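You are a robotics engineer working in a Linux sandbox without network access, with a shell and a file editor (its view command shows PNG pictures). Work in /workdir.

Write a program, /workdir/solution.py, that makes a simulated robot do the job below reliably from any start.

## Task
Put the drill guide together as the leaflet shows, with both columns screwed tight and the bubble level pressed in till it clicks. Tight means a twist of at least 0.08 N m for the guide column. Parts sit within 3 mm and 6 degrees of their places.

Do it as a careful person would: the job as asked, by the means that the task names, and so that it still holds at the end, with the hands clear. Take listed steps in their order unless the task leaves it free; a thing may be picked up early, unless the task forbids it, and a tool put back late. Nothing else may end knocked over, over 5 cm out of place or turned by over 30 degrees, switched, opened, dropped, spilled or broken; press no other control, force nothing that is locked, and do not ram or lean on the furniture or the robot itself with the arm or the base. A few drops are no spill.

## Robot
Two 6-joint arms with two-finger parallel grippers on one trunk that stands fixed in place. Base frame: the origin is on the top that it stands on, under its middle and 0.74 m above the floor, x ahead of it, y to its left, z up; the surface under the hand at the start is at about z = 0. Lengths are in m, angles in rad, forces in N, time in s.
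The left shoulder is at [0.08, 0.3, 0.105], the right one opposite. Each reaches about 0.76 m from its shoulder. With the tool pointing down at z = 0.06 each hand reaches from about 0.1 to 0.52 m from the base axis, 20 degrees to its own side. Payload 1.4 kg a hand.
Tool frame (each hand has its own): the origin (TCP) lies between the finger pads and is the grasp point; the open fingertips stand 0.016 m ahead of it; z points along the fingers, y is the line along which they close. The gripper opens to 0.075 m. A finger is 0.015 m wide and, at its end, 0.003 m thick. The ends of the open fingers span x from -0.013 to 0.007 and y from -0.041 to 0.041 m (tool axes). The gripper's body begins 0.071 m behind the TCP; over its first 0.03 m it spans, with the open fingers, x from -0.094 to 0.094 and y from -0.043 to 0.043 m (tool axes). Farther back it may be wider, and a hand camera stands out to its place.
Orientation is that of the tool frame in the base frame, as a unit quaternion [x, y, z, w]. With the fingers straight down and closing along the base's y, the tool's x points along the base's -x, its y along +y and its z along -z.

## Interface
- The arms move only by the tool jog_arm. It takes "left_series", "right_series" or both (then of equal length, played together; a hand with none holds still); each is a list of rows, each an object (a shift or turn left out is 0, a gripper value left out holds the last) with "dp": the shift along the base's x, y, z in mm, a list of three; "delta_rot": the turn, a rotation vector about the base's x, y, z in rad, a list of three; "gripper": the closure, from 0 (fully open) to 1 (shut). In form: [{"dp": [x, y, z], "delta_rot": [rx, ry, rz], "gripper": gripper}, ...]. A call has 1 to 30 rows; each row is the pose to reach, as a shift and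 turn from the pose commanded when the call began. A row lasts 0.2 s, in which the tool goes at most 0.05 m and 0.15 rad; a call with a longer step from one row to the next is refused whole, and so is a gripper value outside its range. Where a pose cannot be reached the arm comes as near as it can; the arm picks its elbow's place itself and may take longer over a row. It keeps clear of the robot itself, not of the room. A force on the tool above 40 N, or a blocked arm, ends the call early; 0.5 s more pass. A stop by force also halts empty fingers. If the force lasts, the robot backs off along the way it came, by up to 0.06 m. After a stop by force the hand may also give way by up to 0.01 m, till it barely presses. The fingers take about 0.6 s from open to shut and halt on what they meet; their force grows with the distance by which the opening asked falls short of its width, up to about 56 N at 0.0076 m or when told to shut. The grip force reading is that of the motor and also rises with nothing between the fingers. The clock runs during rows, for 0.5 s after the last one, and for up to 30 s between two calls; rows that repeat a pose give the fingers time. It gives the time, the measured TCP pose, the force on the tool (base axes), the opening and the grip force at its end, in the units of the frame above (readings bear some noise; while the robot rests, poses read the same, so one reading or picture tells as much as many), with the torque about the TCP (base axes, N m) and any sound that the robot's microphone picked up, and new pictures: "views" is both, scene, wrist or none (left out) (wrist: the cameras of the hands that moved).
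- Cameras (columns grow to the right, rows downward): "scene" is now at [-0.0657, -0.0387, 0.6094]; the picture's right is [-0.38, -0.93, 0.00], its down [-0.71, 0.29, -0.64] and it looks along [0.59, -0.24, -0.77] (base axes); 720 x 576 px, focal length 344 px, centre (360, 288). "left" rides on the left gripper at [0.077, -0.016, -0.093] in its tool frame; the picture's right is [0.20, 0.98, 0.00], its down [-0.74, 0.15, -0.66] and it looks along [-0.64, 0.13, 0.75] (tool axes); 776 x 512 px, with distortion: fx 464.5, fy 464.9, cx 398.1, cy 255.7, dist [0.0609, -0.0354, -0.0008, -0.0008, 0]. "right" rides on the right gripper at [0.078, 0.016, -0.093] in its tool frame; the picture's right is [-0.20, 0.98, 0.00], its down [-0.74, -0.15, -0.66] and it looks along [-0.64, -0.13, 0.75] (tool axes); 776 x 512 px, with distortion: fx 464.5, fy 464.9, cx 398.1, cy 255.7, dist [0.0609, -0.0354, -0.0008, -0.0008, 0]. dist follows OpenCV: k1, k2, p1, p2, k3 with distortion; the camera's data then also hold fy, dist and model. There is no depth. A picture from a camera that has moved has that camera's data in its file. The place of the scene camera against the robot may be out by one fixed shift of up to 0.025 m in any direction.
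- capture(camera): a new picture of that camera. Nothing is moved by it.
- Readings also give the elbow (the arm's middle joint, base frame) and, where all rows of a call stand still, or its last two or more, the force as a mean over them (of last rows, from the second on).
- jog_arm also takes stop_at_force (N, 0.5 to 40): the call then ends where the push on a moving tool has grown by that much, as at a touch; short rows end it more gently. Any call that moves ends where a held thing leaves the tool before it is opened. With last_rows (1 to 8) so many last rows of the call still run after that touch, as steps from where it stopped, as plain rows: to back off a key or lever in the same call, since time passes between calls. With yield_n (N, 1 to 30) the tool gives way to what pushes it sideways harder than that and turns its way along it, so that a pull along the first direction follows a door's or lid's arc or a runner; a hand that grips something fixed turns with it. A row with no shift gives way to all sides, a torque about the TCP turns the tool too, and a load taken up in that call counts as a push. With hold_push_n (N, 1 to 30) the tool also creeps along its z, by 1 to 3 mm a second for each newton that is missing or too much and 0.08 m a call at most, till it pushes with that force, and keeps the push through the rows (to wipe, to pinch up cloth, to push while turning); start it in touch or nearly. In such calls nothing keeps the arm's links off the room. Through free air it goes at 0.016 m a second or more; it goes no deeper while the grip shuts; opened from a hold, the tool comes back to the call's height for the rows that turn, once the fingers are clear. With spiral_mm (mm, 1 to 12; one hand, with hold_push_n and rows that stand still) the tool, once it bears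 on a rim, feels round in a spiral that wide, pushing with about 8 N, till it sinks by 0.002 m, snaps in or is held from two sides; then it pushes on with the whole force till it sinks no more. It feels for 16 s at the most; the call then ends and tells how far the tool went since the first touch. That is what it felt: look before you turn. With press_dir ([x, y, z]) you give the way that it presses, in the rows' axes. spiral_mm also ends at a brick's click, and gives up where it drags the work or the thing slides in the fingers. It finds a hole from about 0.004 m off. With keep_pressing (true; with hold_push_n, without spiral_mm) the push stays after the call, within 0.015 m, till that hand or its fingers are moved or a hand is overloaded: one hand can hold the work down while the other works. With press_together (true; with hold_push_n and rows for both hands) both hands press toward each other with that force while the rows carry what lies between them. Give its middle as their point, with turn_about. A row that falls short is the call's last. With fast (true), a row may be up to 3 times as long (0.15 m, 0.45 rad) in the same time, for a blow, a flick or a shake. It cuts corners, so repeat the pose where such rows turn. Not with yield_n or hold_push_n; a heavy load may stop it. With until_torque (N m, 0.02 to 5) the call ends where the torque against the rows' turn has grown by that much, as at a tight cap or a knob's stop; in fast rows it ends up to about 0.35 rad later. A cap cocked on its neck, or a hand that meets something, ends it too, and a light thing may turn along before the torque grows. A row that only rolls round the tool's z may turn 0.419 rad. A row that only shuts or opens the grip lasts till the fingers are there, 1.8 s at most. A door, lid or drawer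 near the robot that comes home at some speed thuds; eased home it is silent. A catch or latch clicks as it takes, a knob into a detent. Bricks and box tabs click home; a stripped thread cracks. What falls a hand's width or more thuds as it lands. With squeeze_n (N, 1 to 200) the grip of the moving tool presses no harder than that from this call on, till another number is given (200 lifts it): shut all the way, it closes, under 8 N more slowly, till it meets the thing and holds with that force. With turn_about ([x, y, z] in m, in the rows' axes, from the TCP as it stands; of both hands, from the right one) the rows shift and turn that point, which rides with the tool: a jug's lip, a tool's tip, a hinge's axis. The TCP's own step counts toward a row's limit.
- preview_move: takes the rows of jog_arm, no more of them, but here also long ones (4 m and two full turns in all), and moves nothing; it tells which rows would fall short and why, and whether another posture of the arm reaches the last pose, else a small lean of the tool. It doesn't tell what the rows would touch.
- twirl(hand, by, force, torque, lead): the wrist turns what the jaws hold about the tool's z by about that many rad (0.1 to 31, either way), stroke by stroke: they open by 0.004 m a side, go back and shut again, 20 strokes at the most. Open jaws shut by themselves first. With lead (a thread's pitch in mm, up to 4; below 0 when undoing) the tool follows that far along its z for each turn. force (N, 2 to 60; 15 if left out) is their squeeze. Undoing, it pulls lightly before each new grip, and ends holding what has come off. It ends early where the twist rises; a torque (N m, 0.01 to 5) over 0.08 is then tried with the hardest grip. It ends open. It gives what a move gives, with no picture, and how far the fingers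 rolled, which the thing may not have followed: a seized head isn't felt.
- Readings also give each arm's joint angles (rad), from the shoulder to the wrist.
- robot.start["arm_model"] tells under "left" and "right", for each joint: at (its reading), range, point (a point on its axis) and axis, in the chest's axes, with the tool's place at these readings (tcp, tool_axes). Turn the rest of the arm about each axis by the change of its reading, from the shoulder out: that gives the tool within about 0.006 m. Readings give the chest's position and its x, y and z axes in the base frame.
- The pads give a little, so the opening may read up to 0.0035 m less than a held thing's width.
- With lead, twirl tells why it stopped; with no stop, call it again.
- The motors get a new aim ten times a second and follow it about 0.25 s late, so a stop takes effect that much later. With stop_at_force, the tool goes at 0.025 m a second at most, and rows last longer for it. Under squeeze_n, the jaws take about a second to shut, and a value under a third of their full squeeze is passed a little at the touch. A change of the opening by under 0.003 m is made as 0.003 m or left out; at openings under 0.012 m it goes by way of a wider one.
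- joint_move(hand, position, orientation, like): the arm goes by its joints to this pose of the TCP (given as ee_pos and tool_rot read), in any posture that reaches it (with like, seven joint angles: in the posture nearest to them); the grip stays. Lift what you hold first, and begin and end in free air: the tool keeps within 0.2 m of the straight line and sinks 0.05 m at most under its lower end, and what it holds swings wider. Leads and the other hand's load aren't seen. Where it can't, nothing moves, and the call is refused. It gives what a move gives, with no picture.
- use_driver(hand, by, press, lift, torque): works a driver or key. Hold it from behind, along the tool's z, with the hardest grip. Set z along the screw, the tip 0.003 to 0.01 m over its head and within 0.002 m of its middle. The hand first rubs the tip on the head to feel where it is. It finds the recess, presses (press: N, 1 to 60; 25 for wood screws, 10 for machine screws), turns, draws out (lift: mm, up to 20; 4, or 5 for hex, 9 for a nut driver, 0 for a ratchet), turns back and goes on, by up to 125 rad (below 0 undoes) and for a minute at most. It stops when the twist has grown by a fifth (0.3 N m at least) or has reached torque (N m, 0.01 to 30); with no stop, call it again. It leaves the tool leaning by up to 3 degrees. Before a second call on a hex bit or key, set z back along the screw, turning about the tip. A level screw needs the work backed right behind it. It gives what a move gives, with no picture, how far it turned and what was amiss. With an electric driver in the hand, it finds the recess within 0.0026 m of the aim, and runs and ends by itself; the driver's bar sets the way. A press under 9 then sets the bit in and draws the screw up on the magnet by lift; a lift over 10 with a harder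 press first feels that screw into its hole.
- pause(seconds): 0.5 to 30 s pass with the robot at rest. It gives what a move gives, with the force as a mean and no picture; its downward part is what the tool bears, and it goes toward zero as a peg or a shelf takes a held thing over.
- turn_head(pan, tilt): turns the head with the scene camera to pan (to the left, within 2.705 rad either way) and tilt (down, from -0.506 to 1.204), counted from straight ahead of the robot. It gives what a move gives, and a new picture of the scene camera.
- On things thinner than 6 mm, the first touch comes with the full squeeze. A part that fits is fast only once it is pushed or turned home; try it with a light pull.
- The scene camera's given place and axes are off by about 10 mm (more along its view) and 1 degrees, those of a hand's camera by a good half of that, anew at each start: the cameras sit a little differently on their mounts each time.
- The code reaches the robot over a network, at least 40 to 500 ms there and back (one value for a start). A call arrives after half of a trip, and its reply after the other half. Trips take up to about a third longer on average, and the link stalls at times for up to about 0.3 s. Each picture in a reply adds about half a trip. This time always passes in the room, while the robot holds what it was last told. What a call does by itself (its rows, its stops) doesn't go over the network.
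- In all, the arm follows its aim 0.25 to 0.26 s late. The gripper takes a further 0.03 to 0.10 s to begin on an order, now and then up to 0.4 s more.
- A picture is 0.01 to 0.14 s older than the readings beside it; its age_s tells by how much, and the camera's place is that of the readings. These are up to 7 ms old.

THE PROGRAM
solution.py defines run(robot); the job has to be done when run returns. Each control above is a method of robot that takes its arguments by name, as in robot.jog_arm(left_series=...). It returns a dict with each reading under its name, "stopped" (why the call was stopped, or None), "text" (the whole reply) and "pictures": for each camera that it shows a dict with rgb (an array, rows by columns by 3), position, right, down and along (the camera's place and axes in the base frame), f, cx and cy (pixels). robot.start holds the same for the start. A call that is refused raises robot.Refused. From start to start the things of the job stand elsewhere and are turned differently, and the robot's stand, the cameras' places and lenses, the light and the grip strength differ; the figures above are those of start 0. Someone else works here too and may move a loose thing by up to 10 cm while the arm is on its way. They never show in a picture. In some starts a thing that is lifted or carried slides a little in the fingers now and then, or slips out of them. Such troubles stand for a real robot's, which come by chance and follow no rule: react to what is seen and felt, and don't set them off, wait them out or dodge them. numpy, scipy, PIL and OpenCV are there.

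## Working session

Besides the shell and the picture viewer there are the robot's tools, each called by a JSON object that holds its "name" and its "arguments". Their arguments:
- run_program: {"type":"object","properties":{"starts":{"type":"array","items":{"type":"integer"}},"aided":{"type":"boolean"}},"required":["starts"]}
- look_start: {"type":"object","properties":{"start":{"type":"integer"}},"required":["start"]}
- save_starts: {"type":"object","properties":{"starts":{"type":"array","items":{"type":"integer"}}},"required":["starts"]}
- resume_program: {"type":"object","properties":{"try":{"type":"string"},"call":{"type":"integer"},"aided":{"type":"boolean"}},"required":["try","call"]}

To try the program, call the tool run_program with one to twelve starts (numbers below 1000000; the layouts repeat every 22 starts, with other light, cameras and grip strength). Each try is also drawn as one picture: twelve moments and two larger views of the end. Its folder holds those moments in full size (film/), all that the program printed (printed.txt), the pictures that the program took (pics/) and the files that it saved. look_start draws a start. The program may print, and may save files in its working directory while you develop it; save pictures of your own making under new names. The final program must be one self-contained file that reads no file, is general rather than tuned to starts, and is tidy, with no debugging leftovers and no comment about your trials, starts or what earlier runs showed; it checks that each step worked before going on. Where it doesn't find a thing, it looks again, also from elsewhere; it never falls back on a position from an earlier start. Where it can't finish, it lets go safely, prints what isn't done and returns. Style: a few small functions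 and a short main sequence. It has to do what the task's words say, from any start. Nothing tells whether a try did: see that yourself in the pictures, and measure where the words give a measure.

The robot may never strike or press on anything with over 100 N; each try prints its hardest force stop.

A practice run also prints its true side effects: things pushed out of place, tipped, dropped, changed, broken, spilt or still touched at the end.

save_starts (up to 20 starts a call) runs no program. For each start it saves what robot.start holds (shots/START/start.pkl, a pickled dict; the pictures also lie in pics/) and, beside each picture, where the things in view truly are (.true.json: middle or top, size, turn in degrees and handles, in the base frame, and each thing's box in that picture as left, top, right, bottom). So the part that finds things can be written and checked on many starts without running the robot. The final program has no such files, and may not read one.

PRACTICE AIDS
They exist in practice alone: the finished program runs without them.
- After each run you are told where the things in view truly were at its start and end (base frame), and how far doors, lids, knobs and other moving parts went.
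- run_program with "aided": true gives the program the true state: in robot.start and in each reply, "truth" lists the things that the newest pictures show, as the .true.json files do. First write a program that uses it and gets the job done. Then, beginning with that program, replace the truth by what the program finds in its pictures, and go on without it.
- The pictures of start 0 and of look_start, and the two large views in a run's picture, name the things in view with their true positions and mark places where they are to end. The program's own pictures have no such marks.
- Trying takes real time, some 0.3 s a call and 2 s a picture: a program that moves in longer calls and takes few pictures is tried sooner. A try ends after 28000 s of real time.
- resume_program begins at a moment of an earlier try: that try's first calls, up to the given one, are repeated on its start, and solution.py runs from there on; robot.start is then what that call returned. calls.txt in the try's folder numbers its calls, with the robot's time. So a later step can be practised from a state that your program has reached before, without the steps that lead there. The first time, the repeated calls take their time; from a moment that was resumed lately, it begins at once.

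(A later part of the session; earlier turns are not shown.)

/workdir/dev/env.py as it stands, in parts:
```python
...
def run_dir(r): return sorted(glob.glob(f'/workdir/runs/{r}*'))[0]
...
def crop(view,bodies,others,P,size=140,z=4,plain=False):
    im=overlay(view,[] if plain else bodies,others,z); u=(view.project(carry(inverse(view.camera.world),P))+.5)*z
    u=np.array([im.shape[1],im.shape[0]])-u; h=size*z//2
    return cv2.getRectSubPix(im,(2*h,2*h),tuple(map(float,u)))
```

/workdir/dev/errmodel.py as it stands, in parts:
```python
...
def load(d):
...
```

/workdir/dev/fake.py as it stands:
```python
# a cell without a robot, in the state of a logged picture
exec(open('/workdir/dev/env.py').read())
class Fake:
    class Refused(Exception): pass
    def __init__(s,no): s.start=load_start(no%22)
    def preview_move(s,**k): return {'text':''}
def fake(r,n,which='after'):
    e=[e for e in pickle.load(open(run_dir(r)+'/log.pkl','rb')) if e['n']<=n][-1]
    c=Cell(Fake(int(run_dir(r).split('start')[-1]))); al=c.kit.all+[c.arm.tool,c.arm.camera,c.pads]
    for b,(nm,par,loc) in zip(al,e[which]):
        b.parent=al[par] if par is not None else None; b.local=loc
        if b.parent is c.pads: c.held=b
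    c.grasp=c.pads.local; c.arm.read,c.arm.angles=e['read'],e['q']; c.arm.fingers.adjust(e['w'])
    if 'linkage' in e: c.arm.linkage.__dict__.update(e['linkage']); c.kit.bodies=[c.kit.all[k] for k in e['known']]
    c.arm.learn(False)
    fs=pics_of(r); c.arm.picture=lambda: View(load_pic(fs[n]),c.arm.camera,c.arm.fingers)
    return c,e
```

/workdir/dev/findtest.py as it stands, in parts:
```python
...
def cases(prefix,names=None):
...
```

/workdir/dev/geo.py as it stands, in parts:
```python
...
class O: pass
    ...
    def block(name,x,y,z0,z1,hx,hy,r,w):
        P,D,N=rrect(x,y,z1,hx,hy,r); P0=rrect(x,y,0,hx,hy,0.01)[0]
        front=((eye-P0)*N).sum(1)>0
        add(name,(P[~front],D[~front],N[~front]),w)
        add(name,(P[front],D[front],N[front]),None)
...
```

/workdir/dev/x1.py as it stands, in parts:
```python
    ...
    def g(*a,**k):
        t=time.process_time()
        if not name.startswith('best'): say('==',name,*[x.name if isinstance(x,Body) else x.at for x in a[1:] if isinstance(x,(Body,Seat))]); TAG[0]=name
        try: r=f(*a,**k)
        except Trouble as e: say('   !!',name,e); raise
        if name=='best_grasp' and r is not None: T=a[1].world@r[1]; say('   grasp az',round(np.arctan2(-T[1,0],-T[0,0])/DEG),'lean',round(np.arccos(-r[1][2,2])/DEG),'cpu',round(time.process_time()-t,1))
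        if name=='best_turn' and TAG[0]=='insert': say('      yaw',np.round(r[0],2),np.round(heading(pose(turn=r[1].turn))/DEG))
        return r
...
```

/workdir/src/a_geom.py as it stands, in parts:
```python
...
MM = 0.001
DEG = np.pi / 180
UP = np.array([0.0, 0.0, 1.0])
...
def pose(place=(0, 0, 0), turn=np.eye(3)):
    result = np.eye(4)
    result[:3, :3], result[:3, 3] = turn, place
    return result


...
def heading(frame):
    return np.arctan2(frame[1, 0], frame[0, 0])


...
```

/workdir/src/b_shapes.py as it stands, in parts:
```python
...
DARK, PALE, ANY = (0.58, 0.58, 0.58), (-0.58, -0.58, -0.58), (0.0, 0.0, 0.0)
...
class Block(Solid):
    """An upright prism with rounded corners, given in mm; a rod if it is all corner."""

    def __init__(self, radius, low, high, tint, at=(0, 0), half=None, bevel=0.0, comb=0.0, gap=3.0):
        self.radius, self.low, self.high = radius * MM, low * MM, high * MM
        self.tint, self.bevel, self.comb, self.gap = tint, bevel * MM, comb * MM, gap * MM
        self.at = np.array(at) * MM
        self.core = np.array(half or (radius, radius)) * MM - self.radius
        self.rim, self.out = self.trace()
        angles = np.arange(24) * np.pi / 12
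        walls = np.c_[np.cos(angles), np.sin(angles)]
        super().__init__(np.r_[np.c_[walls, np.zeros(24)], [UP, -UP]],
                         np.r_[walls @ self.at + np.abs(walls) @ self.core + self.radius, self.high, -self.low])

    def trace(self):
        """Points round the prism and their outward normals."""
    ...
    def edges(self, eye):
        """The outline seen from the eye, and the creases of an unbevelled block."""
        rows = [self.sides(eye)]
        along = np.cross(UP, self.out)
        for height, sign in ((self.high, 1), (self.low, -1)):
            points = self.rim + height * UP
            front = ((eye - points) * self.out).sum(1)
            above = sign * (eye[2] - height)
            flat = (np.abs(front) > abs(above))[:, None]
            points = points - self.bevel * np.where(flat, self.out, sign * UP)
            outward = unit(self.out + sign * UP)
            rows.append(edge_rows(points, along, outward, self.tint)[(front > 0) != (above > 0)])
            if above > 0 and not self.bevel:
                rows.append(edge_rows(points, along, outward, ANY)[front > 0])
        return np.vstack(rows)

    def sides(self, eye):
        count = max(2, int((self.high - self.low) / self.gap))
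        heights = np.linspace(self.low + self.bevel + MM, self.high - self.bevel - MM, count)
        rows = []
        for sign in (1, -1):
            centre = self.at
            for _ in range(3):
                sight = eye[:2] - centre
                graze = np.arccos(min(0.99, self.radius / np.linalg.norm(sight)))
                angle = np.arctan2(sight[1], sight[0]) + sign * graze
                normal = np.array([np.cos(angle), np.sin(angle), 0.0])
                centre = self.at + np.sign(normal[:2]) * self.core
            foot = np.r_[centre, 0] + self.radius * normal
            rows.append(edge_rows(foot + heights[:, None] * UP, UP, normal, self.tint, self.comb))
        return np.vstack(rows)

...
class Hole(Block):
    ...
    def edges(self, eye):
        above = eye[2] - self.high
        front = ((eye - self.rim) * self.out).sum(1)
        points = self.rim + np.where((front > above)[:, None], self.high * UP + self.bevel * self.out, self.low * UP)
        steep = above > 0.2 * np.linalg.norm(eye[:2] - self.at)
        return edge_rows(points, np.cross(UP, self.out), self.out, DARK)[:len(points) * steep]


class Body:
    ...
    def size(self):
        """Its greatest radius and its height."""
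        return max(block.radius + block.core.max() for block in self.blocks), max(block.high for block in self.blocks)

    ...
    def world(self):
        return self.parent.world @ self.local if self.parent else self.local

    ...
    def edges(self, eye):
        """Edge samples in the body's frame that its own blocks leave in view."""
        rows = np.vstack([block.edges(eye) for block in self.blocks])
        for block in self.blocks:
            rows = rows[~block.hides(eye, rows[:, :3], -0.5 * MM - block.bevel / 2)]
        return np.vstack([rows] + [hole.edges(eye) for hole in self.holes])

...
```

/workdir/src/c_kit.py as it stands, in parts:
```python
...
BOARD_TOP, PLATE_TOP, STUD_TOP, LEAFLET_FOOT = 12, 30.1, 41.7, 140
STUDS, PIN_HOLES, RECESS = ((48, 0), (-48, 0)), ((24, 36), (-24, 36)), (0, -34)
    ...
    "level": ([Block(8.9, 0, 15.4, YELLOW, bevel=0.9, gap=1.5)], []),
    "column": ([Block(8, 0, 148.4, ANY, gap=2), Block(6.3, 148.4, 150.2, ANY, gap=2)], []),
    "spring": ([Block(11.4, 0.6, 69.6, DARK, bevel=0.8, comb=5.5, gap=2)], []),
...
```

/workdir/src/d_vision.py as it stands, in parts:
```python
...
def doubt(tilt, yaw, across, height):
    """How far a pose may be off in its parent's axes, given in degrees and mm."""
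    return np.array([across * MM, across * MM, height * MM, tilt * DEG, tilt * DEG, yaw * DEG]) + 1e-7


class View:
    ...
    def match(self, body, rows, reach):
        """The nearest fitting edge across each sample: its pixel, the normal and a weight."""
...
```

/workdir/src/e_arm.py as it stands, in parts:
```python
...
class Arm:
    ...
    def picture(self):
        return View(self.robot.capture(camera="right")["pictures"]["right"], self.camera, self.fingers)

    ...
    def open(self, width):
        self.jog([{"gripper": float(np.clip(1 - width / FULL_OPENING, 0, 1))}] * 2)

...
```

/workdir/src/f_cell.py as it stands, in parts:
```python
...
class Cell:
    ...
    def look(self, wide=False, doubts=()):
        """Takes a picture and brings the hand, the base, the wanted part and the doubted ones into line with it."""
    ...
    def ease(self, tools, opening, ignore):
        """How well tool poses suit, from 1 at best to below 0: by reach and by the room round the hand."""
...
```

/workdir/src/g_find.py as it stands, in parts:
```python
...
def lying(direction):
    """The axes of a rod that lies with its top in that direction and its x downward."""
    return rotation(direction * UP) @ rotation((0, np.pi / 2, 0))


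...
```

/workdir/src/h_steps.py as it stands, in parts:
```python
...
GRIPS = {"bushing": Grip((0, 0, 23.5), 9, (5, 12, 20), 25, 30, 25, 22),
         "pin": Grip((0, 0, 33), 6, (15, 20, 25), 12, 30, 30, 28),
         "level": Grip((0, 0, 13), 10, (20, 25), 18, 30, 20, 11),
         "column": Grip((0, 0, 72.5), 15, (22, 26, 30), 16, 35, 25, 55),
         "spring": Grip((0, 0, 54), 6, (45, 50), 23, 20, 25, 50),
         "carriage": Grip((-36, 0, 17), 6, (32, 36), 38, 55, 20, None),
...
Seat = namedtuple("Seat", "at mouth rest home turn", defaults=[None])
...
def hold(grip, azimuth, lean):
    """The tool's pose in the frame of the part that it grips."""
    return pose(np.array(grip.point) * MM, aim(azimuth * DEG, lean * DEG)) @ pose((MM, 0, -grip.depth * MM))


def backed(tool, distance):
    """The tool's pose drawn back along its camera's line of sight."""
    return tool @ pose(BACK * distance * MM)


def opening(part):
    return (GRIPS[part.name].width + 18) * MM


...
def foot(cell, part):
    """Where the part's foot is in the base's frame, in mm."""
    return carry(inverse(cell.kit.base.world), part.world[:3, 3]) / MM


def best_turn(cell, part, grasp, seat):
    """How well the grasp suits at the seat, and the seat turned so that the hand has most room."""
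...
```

```bash
cd /workdir && python - <<'E'
import re
p='src/b_shapes.py'; s=open(p).read()
s=s.replace('''    """An upright prism with rounded corners, given in mm; a rod if it is all corner."""''','''    """An upright prism with rounded corners, given in mm; a rod if it is all corner. Its two bevels may differ."""''')
s=s.replace("self.tint, self.bevel, self.comb, self.gap = tint, bevel * MM, comb * MM, gap * MM","self.tint, self.bevels, self.comb, self.gap = tint, np.full(2, bevel) * MM, comb * MM, gap * MM")
s=s.replace("for height, sign in ((self.high, 1), (self.low, -1)):","for height, sign, bevel in zip((self.low, self.high), (-1, 1), self.bevels):")
s=s.replace("points = points - self.bevel * np.where","points = points - bevel * np.where")
s=s.replace("if above > 0 and not self.bevel:","if above > 0 and not bevel:")
s=s.replace("np.linspace(self.low + self.bevel + MM, self.high - self.bevel - MM, count)","np.linspace(self.low + self.bevels[0] + MM, self.high - self.bevels[1] - MM, count)")
s=s.replace("self.high * UP + self.bevel * self.out","self.high * UP + self.bevels[1] * self.out")
s=s.replace("-0.5 * MM - block.bevel / 2","-0.5 * MM - block.bevels.max() / 2")
open(p,'w').write(s)
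p='src/c_kit.py'; s=open(p).read()
s=s.replace('[Block(8, 0, 148.4, ANY, gap=2), Block(6.3, 148.4, 150.2, ANY, gap=2)]','[Block(8, 0, 150.2, ANY, bevel=(0, 1.6), gap=2)]')
open(p,'w').write(s)
E
grep -n "bevel\b" src/*.py | grep -v c_kit | cut -c1-160
cat > /tmp/c3.py <<'E'
exec(open('/workdir/dev/fake.py').read())
import re
for d in sorted(glob.glob('/workdir/runs/023*')):
    r=d.split('/')[-1]; L=open(d+'/trace.txt').read().split('\n')
    for i,l in enumerate(L):
        if l.startswith('      column [') and 'screw' in L[i-1]:
            n=int(re.search(r'pic(\d+)',L[i-1]).group(1)); out=[]
            for h in (28.5,30.1,32,34):
                c,e=fake(r,n); col=[p for p in c.kit.parts['column'] if p.parent is c.kit.base][-1]
                col.local=pose((col.local[0,3],col.local[1,3],h*MM),col.local[:3,:3])
                v=c.look(doubts={col:doubt(0,0,0,2)}); out.append(round(col.local[2,3]/MM,1))
            print(r,n,out,np.round(v.support[col],2),re.findall(r' (11\d)\.\]',l))
E
python /tmp/c3.py
```

```text
src/b_shapes.py:32:    def __init__(self, radius, low, high, tint, at=(0, 0), half=None, bevel=0.0, comb=0.0, gap=3.0):
src/b_shapes.py:34:        self.tint, self.bevels, self.comb, self.gap = tint, np.full(2, bevel) * MM, comb * MM, gap * MM
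src/b_shapes.py:61:        for height, sign, bevel in zip((self.low, self.high), (-1, 1), self.bevels):
src/b_shapes.py:66:            points = points - bevel * np.where(flat, self.out, sign * UP)
src/b_shapes.py:69:            if above > 0 and not bevel:
src/b_shapes.py:98:    def __init__(self, radius, height, at=(0, 0), bevel=0.8):
src/b_shapes.py:99:        super().__init__(radius, height - bevel, height, DARK, at, bevel=bevel, gap=2.0)
023_start0 97 [np.float64(31.1), np.float64(31.1), np.float64(31.2), np.float64(33.6)] [165.     0.89] ['118']
023_start0 101 [np.float64(30.5), np.float64(30.5), np.float64(30.6), np.float64(33.1)] [163.     0.93] ['117']
023_start0 107 [np.float64(30.5), np.float64(30.5), np.float64(30.5), np.float64(33.3)] [163.     0.94] ['117']
023_start0 113 [np.float64(30.4), np.float64(30.4), np.float64(32.8), np.float64(32.4)] [166.     0.93] ['117']
023_start0 116 [np.float64(28.5), np.float64(30.5), np.float64(30.6), np.float64(33.6)] [158.     0.89] ['117']
023_start0 117 [np.float64(30.6), np.float64(30.6), np.float64(30.6), np.float64(33.5)] [176.     0.92] ['117']
023_start13 105 [np.float64(31.4), np.float64(31.4), np.float64(32.6), np.float64(32.6)] [176.     0.93] ['118']
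023_start13 114 [np.float64(30.7), np.float64(30.7), np.float64(32.2), np.float64(32.3)] [176.     0.91] ['117']
023_start13 121 [np.float64(30.7), np.float64(30.7), np.float64(30.7), np.float64(34.1)] [176.     0.88] ['117']
023_start13 128 [np.float64(30.7), np.float64(30.7), np.float64(33.2), np.float64(33.3)] [176.     0.89] ['117']
023_start13 135 [np.float64(30.7), np.float64(30.7), np.float64(33.2), np.float64(33.2)] [176.     0.93] ['117']
023_start13 138 [np.float64(30.7), np.float64(30.7), np.float64(30.7), np.float64(33.8)] [178.     0.89] ['117']
023_start13 139 [np.float64(30.6), np.float64(30.6), np.float64(30.6), np.float64(34.9)] [178.     0.89] ['117']
023_start19 103 [np.float64(29.3), np.float64(30.8), np.float64(30.9), np.float64(32.6)] [142.     0.94] ['118']
023_start19 107 [np.float64(30.6), np.float64(30.6), np.float64(30.6), np.float64(30.7)] [133.     0.97] ['117']
023_start19 110 [np.float64(30.5), np.float64(30.5), np.float64(30.5), np.float64(30.6)] [129.     0.97] ['117']
023_start19 113 [np.float64(28.5), np.float64(30.6), np.float64(30.6), np.float64(30.6)] [147.     0.96] ['117']
023_start19 114 [np.float64(30.5), np.float64(30.5), np.float64(30.5), np.float64(30.5)] [147.     0.97] ['117']
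023_start19 140 [np.float64(31.0), np.float64(31.1), np.float64(31.2), np.float64(32.5)] [133.     0.91] ['118', '117']
023_start19 146 [np.float64(28.5), np.float64(30.5), np.float64(30.6), np.float64(30.6)] [140.     0.97] ['117', '117']
023_start19 149 [np.float64(28.5), np.float64(30.6), np.float64(30.7), np.float64(30.7)] [152.     0.97] ['117', '117']
023_start19 150 [np.float64(30.4), np.float64(30.4), np.float64(30.4), np.float64(30.4)] [145.     0.97] ['117', '117']
023_start21 104 [np.float64(28.5), np.float64(30.0), np.float64(32.1), np.float64(33.4)] [159.     0.92] ['118']
023_start21 110 [np.float64(28.5), np.float64(30.4), np.float64(30.4), np.float64(33.5)] [155.     0.94] ['117']
023_start21 111 [np.float64(30.5), np.float64(30.5), np.float64(30.5), np.float64(32.7)] [178.     0.86] ['117']
```

```bash
cd /workdir
cat > /tmp/g1.py <<'E'
exec(open('/workdir/dev/fake.py').read())
import re
L=open(run_dir('023_start19')+'/trace.txt').read().split('\n')
picks=[]; n=0
for l in L:
    m=re.match(r'  pic(\d+)',l)
    if m: n=int(m.group(1))
    if l.startswith('== pick'): picks.append((l.split()[2],n))
print(picks)
seats=[Seat((0,0),PLATE_TOP,15,15),Seat(PIN_HOLES[0],PLATE_TOP,16,16),Seat(PIN_HOLES[1],PLATE_TOP,16,16),Seat(RECESS,PLATE_TOP,28,28),None,Seat(STUDS[0],STUD_TOP,36,36),Seat(STUDS[1],STUD_TOP,36,36),Seat(STUDS[0],180,42,30),Seat(STUDS[1],180,42,30),None,Seat((0,0),124,33,33)]
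for (name,n),seat in zip(picks,seats):
    if not seat: continue
    c,e=fake('023_start19',n); part=[p for p in c.kit.parts[name] if p.parent is c.kit.board][0]; g=GRIPS[name]
    gl=g._replace(point=(0,0,g.lying),depth=17.5-g.width/2)
    out=[]
    for lean in (50,55,58,62,66,70):
        e,s=best_turn(c,part,hold(gl,0,lean),seat); out.append(f'{lean}:{e:.2f}@{heading(pose(turn=s.turn))/DEG:.0f}')
    print(name,seat.at,*out)
    # lying at the free spot
    for spot in ((-45,-70,12),(-45,-170,0)):
      for lean in (55,58,62,66,90):
        out=[]
        for d in range(-180,180,20):
            P=c.kit.board.world@pose(np.array(spot)*MM+part.size[0]*UP,lying(d*DEG))@pose(-g.lying*MM*UP)
            tool=P@hold(gl,0,lean); way=[backed(tool,45),backed(tool,22),tool,pose(30*MM*UP)@tool]
            out.append(f'{max(c.ease(way,opening(part),[part]),-0.99):5.2f}')
        if name in('spring','pin') and n in (picks[1][1],picks[7][1]): print('   ',spot,lean,*out)
E
python /tmp/g1.py
```

```text
[('bushing', 5), ('pin', 18), ('pin', 32), ('level', 49), ('carriage', 64), ('column', 79), ('column', 114), ('spring', 150), ('spring', 173), ('carriage', 195), ('spindle', 216)]
bushing (0, 0) 50:0.39@70 55:0.18@90 58:-0.36@80 62:-1.16@80 66:-2.12@70 70:-3.17@70
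pin (24, 36) 50:0.82@110 55:0.71@110 58:0.15@90 62:-0.82@90 66:-1.73@80 70:-2.40@80
    (-45, -70, 12) 55 -0.99 -0.99 -0.99 -0.99  0.73  0.73  0.73  0.00 -0.99 -0.99 -0.99 -0.99 -0.99 -0.99 -0.99 -0.99 -0.99 -0.99
    (-45, -70, 12) 58 -0.99 -0.99 -0.99 -0.99  0.82  0.82  0.82  0.18 -0.99 -0.99 -0.99 -0.99 -0.99 -0.99 -0.99 -0.99 -0.99 -0.99
    (-45, -70, 12) 62 -0.99 -0.99 -0.99 -0.99  0.84  0.84  0.84  0.41 -0.99 -0.99 -0.99 -0.99 -0.99 -0.99 -0.99 -0.99 -0.99 -0.99
    (-45, -70, 12) 66 -0.99 -0.99 -0.99 -0.99  0.86  0.86  0.86  0.62  0.07 -0.99 -0.99 -0.99 -0.99 -0.99 -0.93 -0.99 -0.99 -0.99
    (-45, -70, 12) 90 -0.99 -0.99 -0.99 -0.99 -0.99  0.99  0.99  0.99  0.99  0.99  0.99  0.92  0.82  0.99  0.99 -0.21  0.08 -0.99
    (-45, -170, 0) 55 -0.99 -0.99 -0.99 -0.99 -0.05 -0.05 -0.05 -0.99 -0.99 -0.99 -0.99 -0.99 -0.99 -0.99 -0.99 -0.99 -0.99 -0.99
    (-45, -170, 0) 58 -0.99 -0.99 -0.99 -0.99  0.40  0.40  0.40 -0.99 -0.99 -0.99 -0.99 -0.99 -0.60 -0.60 -0.60 -0.60 -0.60 -0.99
    (-45, -170, 0) 62 -0.99 -0.99 -0.99 -0.99  0.84  0.84  0.83  0.26 -0.99 -0.99 -0.99 -0.99 -0.01 -0.01 -0.01 -0.01 -0.99 -0.99
    (-45, -170, 0) 66 -0.99 -0.99 -0.99 -0.99  0.86  0.86  0.86  0.52  0.17  0.00  0.03  0.24  0.58  0.58  0.22  0.58 -0.99 -0.99
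    (-45, -170, 0) 90 -0.99 -0.99 -0.99 -0.99  0.99  0.99  0.99  0.99  0.99  0.99  0.99  0.99  0.99  0.99  0.99  0.24 -0.99 -0.99
pin (-24, 36) 50:0.97@70 55:0.62@80 58:0.15@90 62:-0.82@90 66:-1.73@80 70:-2.40@80
level (0, -34) 50:0.78@80 55:0.79@80 58:0.34@80 62:-0.76@80 66:-1.84@80 70:-2.90@80
column (48, 0) 50:0.97@70 55:0.97@70 58:0.97@70 62:0.97@70 66:0.97@70 70:0.97@70
column (-48, 0) 50:0.97@70 55:0.97@70 58:0.97@70 62:0.97@70 66:0.97@70 70:0.97@70
spring (48, 0) 50:0.97@70 55:0.97@70 58:0.97@70 62:0.97@70 66:0.97@70 70:0.97@70
    (-45, -70, 12) 55 -0.99 -0.99 -0.99 -0.99  0.81  0.81  0.81 -0.97 -0.99 -0.99 -0.99 -0.99 -0.99 -0.99 -0.99 -0.99 -0.99 -0.99
    (-45, -70, 12) 58 -0.99 -0.99 -0.99 -0.99  0.89  0.89  0.88 -0.69 -0.99 -0.99 -0.99 -0.99 -0.99 -0.99 -0.99 -0.99 -0.97 -0.99
    (-45, -70, 12) 62 -0.99 -0.99 -0.99 -0.99  0.89  0.89  0.89 -0.32 -0.99 -0.99 -0.99 -0.99 -0.99 -0.99 -0.99 -0.99 -0.93 -0.99
    (-45, -70, 12) 66 -0.99 -0.99 -0.99 -0.99  0.83  0.90  0.90  0.05 -0.38 -0.99 -0.99 -0.99 -0.99 -0.99 -0.99 -0.89 -0.71 -0.99
    (-45, -70, 12) 90 -0.99 -0.99 -0.99 -0.99 -0.99 -0.99 -0.05  0.99  0.99  0.99  0.93  0.60 -0.01 -0.25 -0.15 -0.33  0.09 -0.99
    (-45, -170, 0) 55 -0.99 -0.99 -0.99 -0.99  0.04  0.04  0.04 -0.99 -0.99 -0.99 -0.99 -0.99 -0.99 -0.96 -0.99 -0.96 -0.96 -0.99
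    (-45, -170, 0) 58 -0.99 -0.99 -0.99 -0.99  0.47  0.47  0.47  0.03 -0.99 -0.99 -0.99 -0.99 -0.53 -0.53 -0.53 -0.53 -0.53 -0.99
    (-45, -170, 0) 62 -0.99 -0.99 -0.99 -0.99  0.89  0.89  0.85  0.30 -0.99 -0.99 -0.99 -0.99 -0.44  0.05 -0.19  0.05 -0.99 -0.99
    (-45, -170, 0) 66 -0.99 -0.99 -0.99 -0.99  0.90  0.90  0.90  0.55  0.21  0.04  0.00 -0.18 -0.36  0.23 -0.01  0.62 -0.99 -0.99
    (-45, -170, 0) 90 -0.99 -0.99 -0.99 -0.99  0.99  0.99  0.99  0.99  0.99  0.99  0.99  0.99  0.99  0.99  0.99  0.25 -0.99 -0.99
spring (-48, 0) 50:0.97@70 55:0.97@70 58:0.97@70 62:0.97@70 66:0.97@70 70:0.97@80
spindle (0, 0) 50:0.60@80 55:0.75@90 58:0.92@90 62:0.93@90 66:0.93@90 70:0.89@80
```

View /workdir/runs/023_start19/film.png

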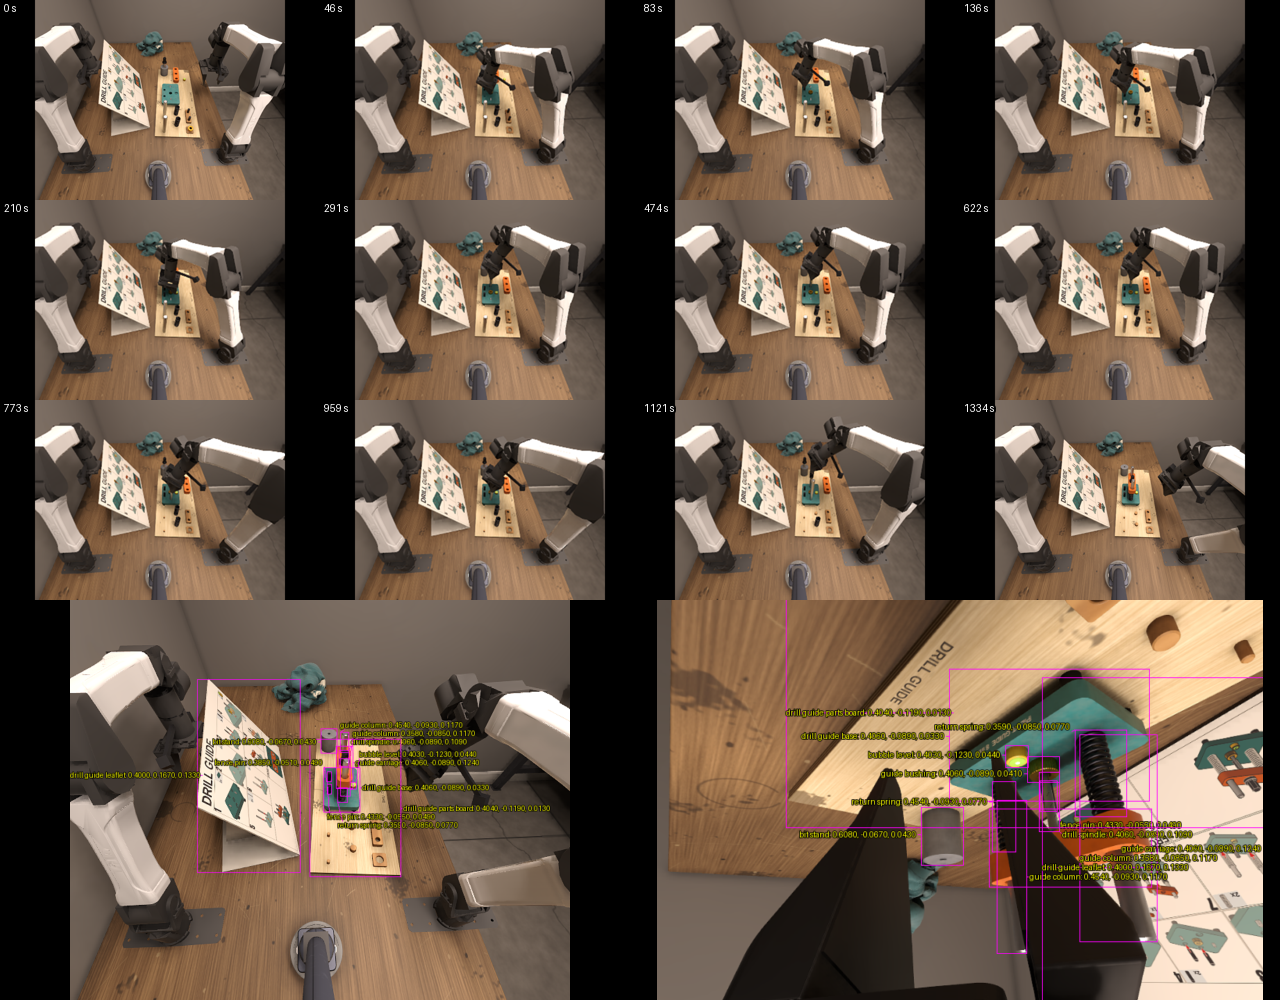

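```bash
cd /workdir && cat /tmp/t5.py; python - <<'E'
import pickle
C=pickle.load(open('/tmp/cases.pkl','rb')); print(len(C)); print(C[0])
E
for s in 0 13 21 19; do awk '/^== let_go/{n=$3; k=0; f=1} f&&/^  pic/{k++; if(k<=2) {printf "%s:", n; for(i=1;i<=NF;i++) if(index($i,substr(n,1,4))==1 || index($i,substr(n,1,3))==1) printf " %s",$i; printf " | "} else f=0} END{print ""}' runs/023_start$s/trace.txt; done
```

```text
exec(open('/workdir/dev/findtest.py').read())
C=pickle.load(open('/tmp/cases.pkl','rb')); R=[]
for r,k,name,p,tilt,ns in C:
    if name not in sys.argv[1:]: continue
    V=[]
    for n in ns:
        c,e=fake(r,n); 
        if n==ns[1]: c1,spot=c,e.get('spot',p)
        v=c.arm.picture(); v.keep(c.kit.bodies); V.append(v)
    c=c1; part=c.kit.all[k]
    def see(v,T=None):
        return sample(v.clear,v.project(carry(inverse(v.camera.world),p))[None,None])[0,0]
    v=next((v for v in V[1:] if see(v)),V[1])
    spots=grid(p*(1,1,0),0.12,3*MM); spots=spots[carry(inverse(c.kit.board.world),spots)[:,1]<0.15]; spots[:,2]=c.kit.floor(spots)
    F=v.scan(part,stances(part),spots,3*MM); h=np.array([0,0,part.size[1]/2]); cand=[]
    for s,T in F:
        if len(cand)<5 and all(np.linalg.norm(carry(T,h)-carry(U,h))>0.012 or abs(T[:3,2]@U[:3,2])<.9 for U in cand): cand.append(T)
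    out=[]
    for T in cand:
        s1,T1=match(c,part,T,[v]); d1=np.linalg.norm(part.middle-p)/MM
        def q(w):
            if w is v: return -1
            a,b=[unit(x.camera.world[:3,3]-part.middle) for x in (v,w)]; ax=part.world[:3,2]; a,b=[unit(x-ax*(x@ax)) for x in (a,b)]
            n=len(w.outline(part,c.kit.bodies))/max(1,len(part.edges(carry(inverse(part.world),w.camera.world[:3,3]))))
            return n*min(1,np.arccos(a@b)/.4)
        w=max(V,key=q); s2,T2=match(c,part,T1,[v,w]); d2=(part.middle-p)/MM
        out.append(f"[{s1[0][0]} {s1[0][1]:.2f} {s1[0][2]:.2f} d{d1:.0f} > "+' '.join(f"{a}/{b:.2f}/{cc:.2f}" for a,b,cc in s2)+f" d{np.linalg.norm(d2[:2]):.0f},{d2[2]:.0f} t{np.arccos(T2[2,2])/DEG:.0f}]")
        R.append((s1[0][1]+s1[0][2],out[-1]))
    R=sorted(R)[::-1]; print(r[9:],name[:4],'t',tilt,*[x[1] for x in R[:2]],flush=True); R=[]
56
('022_start0', 2, 'bushing', array([ 0.23013268, -0.15795747,  0.026     ]), 0, [11, 12, 55, 56, 57, 58, 59, 60, 61])
bushing: bush72/0.94 | bushing: bush72/0.99 | pin: pin54/0.94 | pin: pin54/0.94 | pin: pin54/0.96 | pin: pin54/0.98 | level: leve41/0.51 | level: leve41/0.46 | carriage: carr221/0.95 | carriage: carr221/0.96 | column: colu123/0.98 | column: colu131/0.97 | 
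bushing: bush72/0.97 | bushing: bush72/0.97 | pin: pin54/0.81 | pin: pin54/0.85 | pin: pin54/0.93 | pin: pin54/0.94 | level: leve41/0.51 | level: leve41/0.51 | carriage: carr228/0.78 | carriage: carr228/0.82 | column: colu154/0.99 | column: colu155/0.94 | 
bushing: bush72/0.99 | bushing: bush72/0.97 | pin: pin55/0.93 | pin: pin53/0.98 | pin: pin54/0.94 | pin: pin54/0.98 | level: leve40/0.45 | level: leve40/0.47 | carriage: carr227/0.78 | carriage: carr228/0.91 | column: colu134/0.97 | column: colu140/0.96 | 
bushing: bush72/1.00 | bushing: bush72/1.00 | pin: pin55/0.96 | pin: pin52/0.96 | pin: pin55/0.96 | pin: pin54/0.96 | level: leve41/0.49 | level: leve41/0.46 | carriage: carr227/0.78 | carriage: carr228/0.85 | column: colu148/0.95 | column: colu139/0.94 | column: colu138/0.96 colu146/0.95 | column: colu136/0.99 colu145/0.98 | spring: spri92/0.84 | spring: spri92/0.76 | spring: spri89/0.85 spri92/0.86 | spring: spri84/0.83 spri93/0.88 | carriage: carr157/0.95 | carriage: carr165/0.94 | spindle: spin81/0.72 | spindle: spin94/0.78 | 
```

```bash
cd /workdir && cat > /tmp/c4.py <<'E'
exec(open('/workdir/dev/fake.py').read())
import re
ims=[]
for r in ('023_start0','023_start19'):
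    L=open(run_dir(r)+'/trace.txt').read().split('\n'); i=[k for k,l in enumerate(L) if l.startswith('== let_go level')][0]
    n=[int(re.match(r'  pic(\d+)',l).group(1)) for l in L[i:] if l.startswith('  pic')][0]
    print([l[:100] for l in L[i:i+30] if l.startswith('      level')])
    j=[k for k,l in enumerate(L) if l.startswith('== pick level')][0]; m=[int(re.match(r'  pic(\d+)',l).group(1)) for l in L[j:] if l.startswith('  pic')][1]
    for k in (m,n):
        c,e=fake(r,k); v=c.arm.picture(); p=c.kit.parts['level'][0]
        for plain in (True,False): ims.append(crop(v,[p],c.kit.bodies,p.middle,size=90,z=4,plain=plain))
cv2.imwrite('/tmp/a.png',np.vstack([np.hstack(ims[i:i+4]) for i in range(0,len(ims),4)]))
E
python /tmp/c4.py
```

```text
['      level [  0.1 -34.   28. ] r[ 0.   0.1 -1. ] le level [ 413. -141.   45.] y-5.0 t0', '      level [  0.1 -34.   27.9] r[ 0.   0.1 -1. ] le level [ 413. -141.   45.] y-5.0 t0', '      level [  0.  -34.   24.6] r[ 0.  0. -0.] le level [ 413. -142.   44.] y-5.0 t0']
['      level [ -0. -34.  28.] r[-0.  -0.  -0.1] le level [ 403. -123.   45.] y-5.0 t0', '      level [ -0.1 -33.9  28. ] r[-0.1 -0.1 -0.1] le level [ 403. -123.   45.] y-5.0 t0', '      level [  0.  -34.   24.5] r[ 0.  0. -0.] le level [ 403. -123.   44.] y-4.0 t0']
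```

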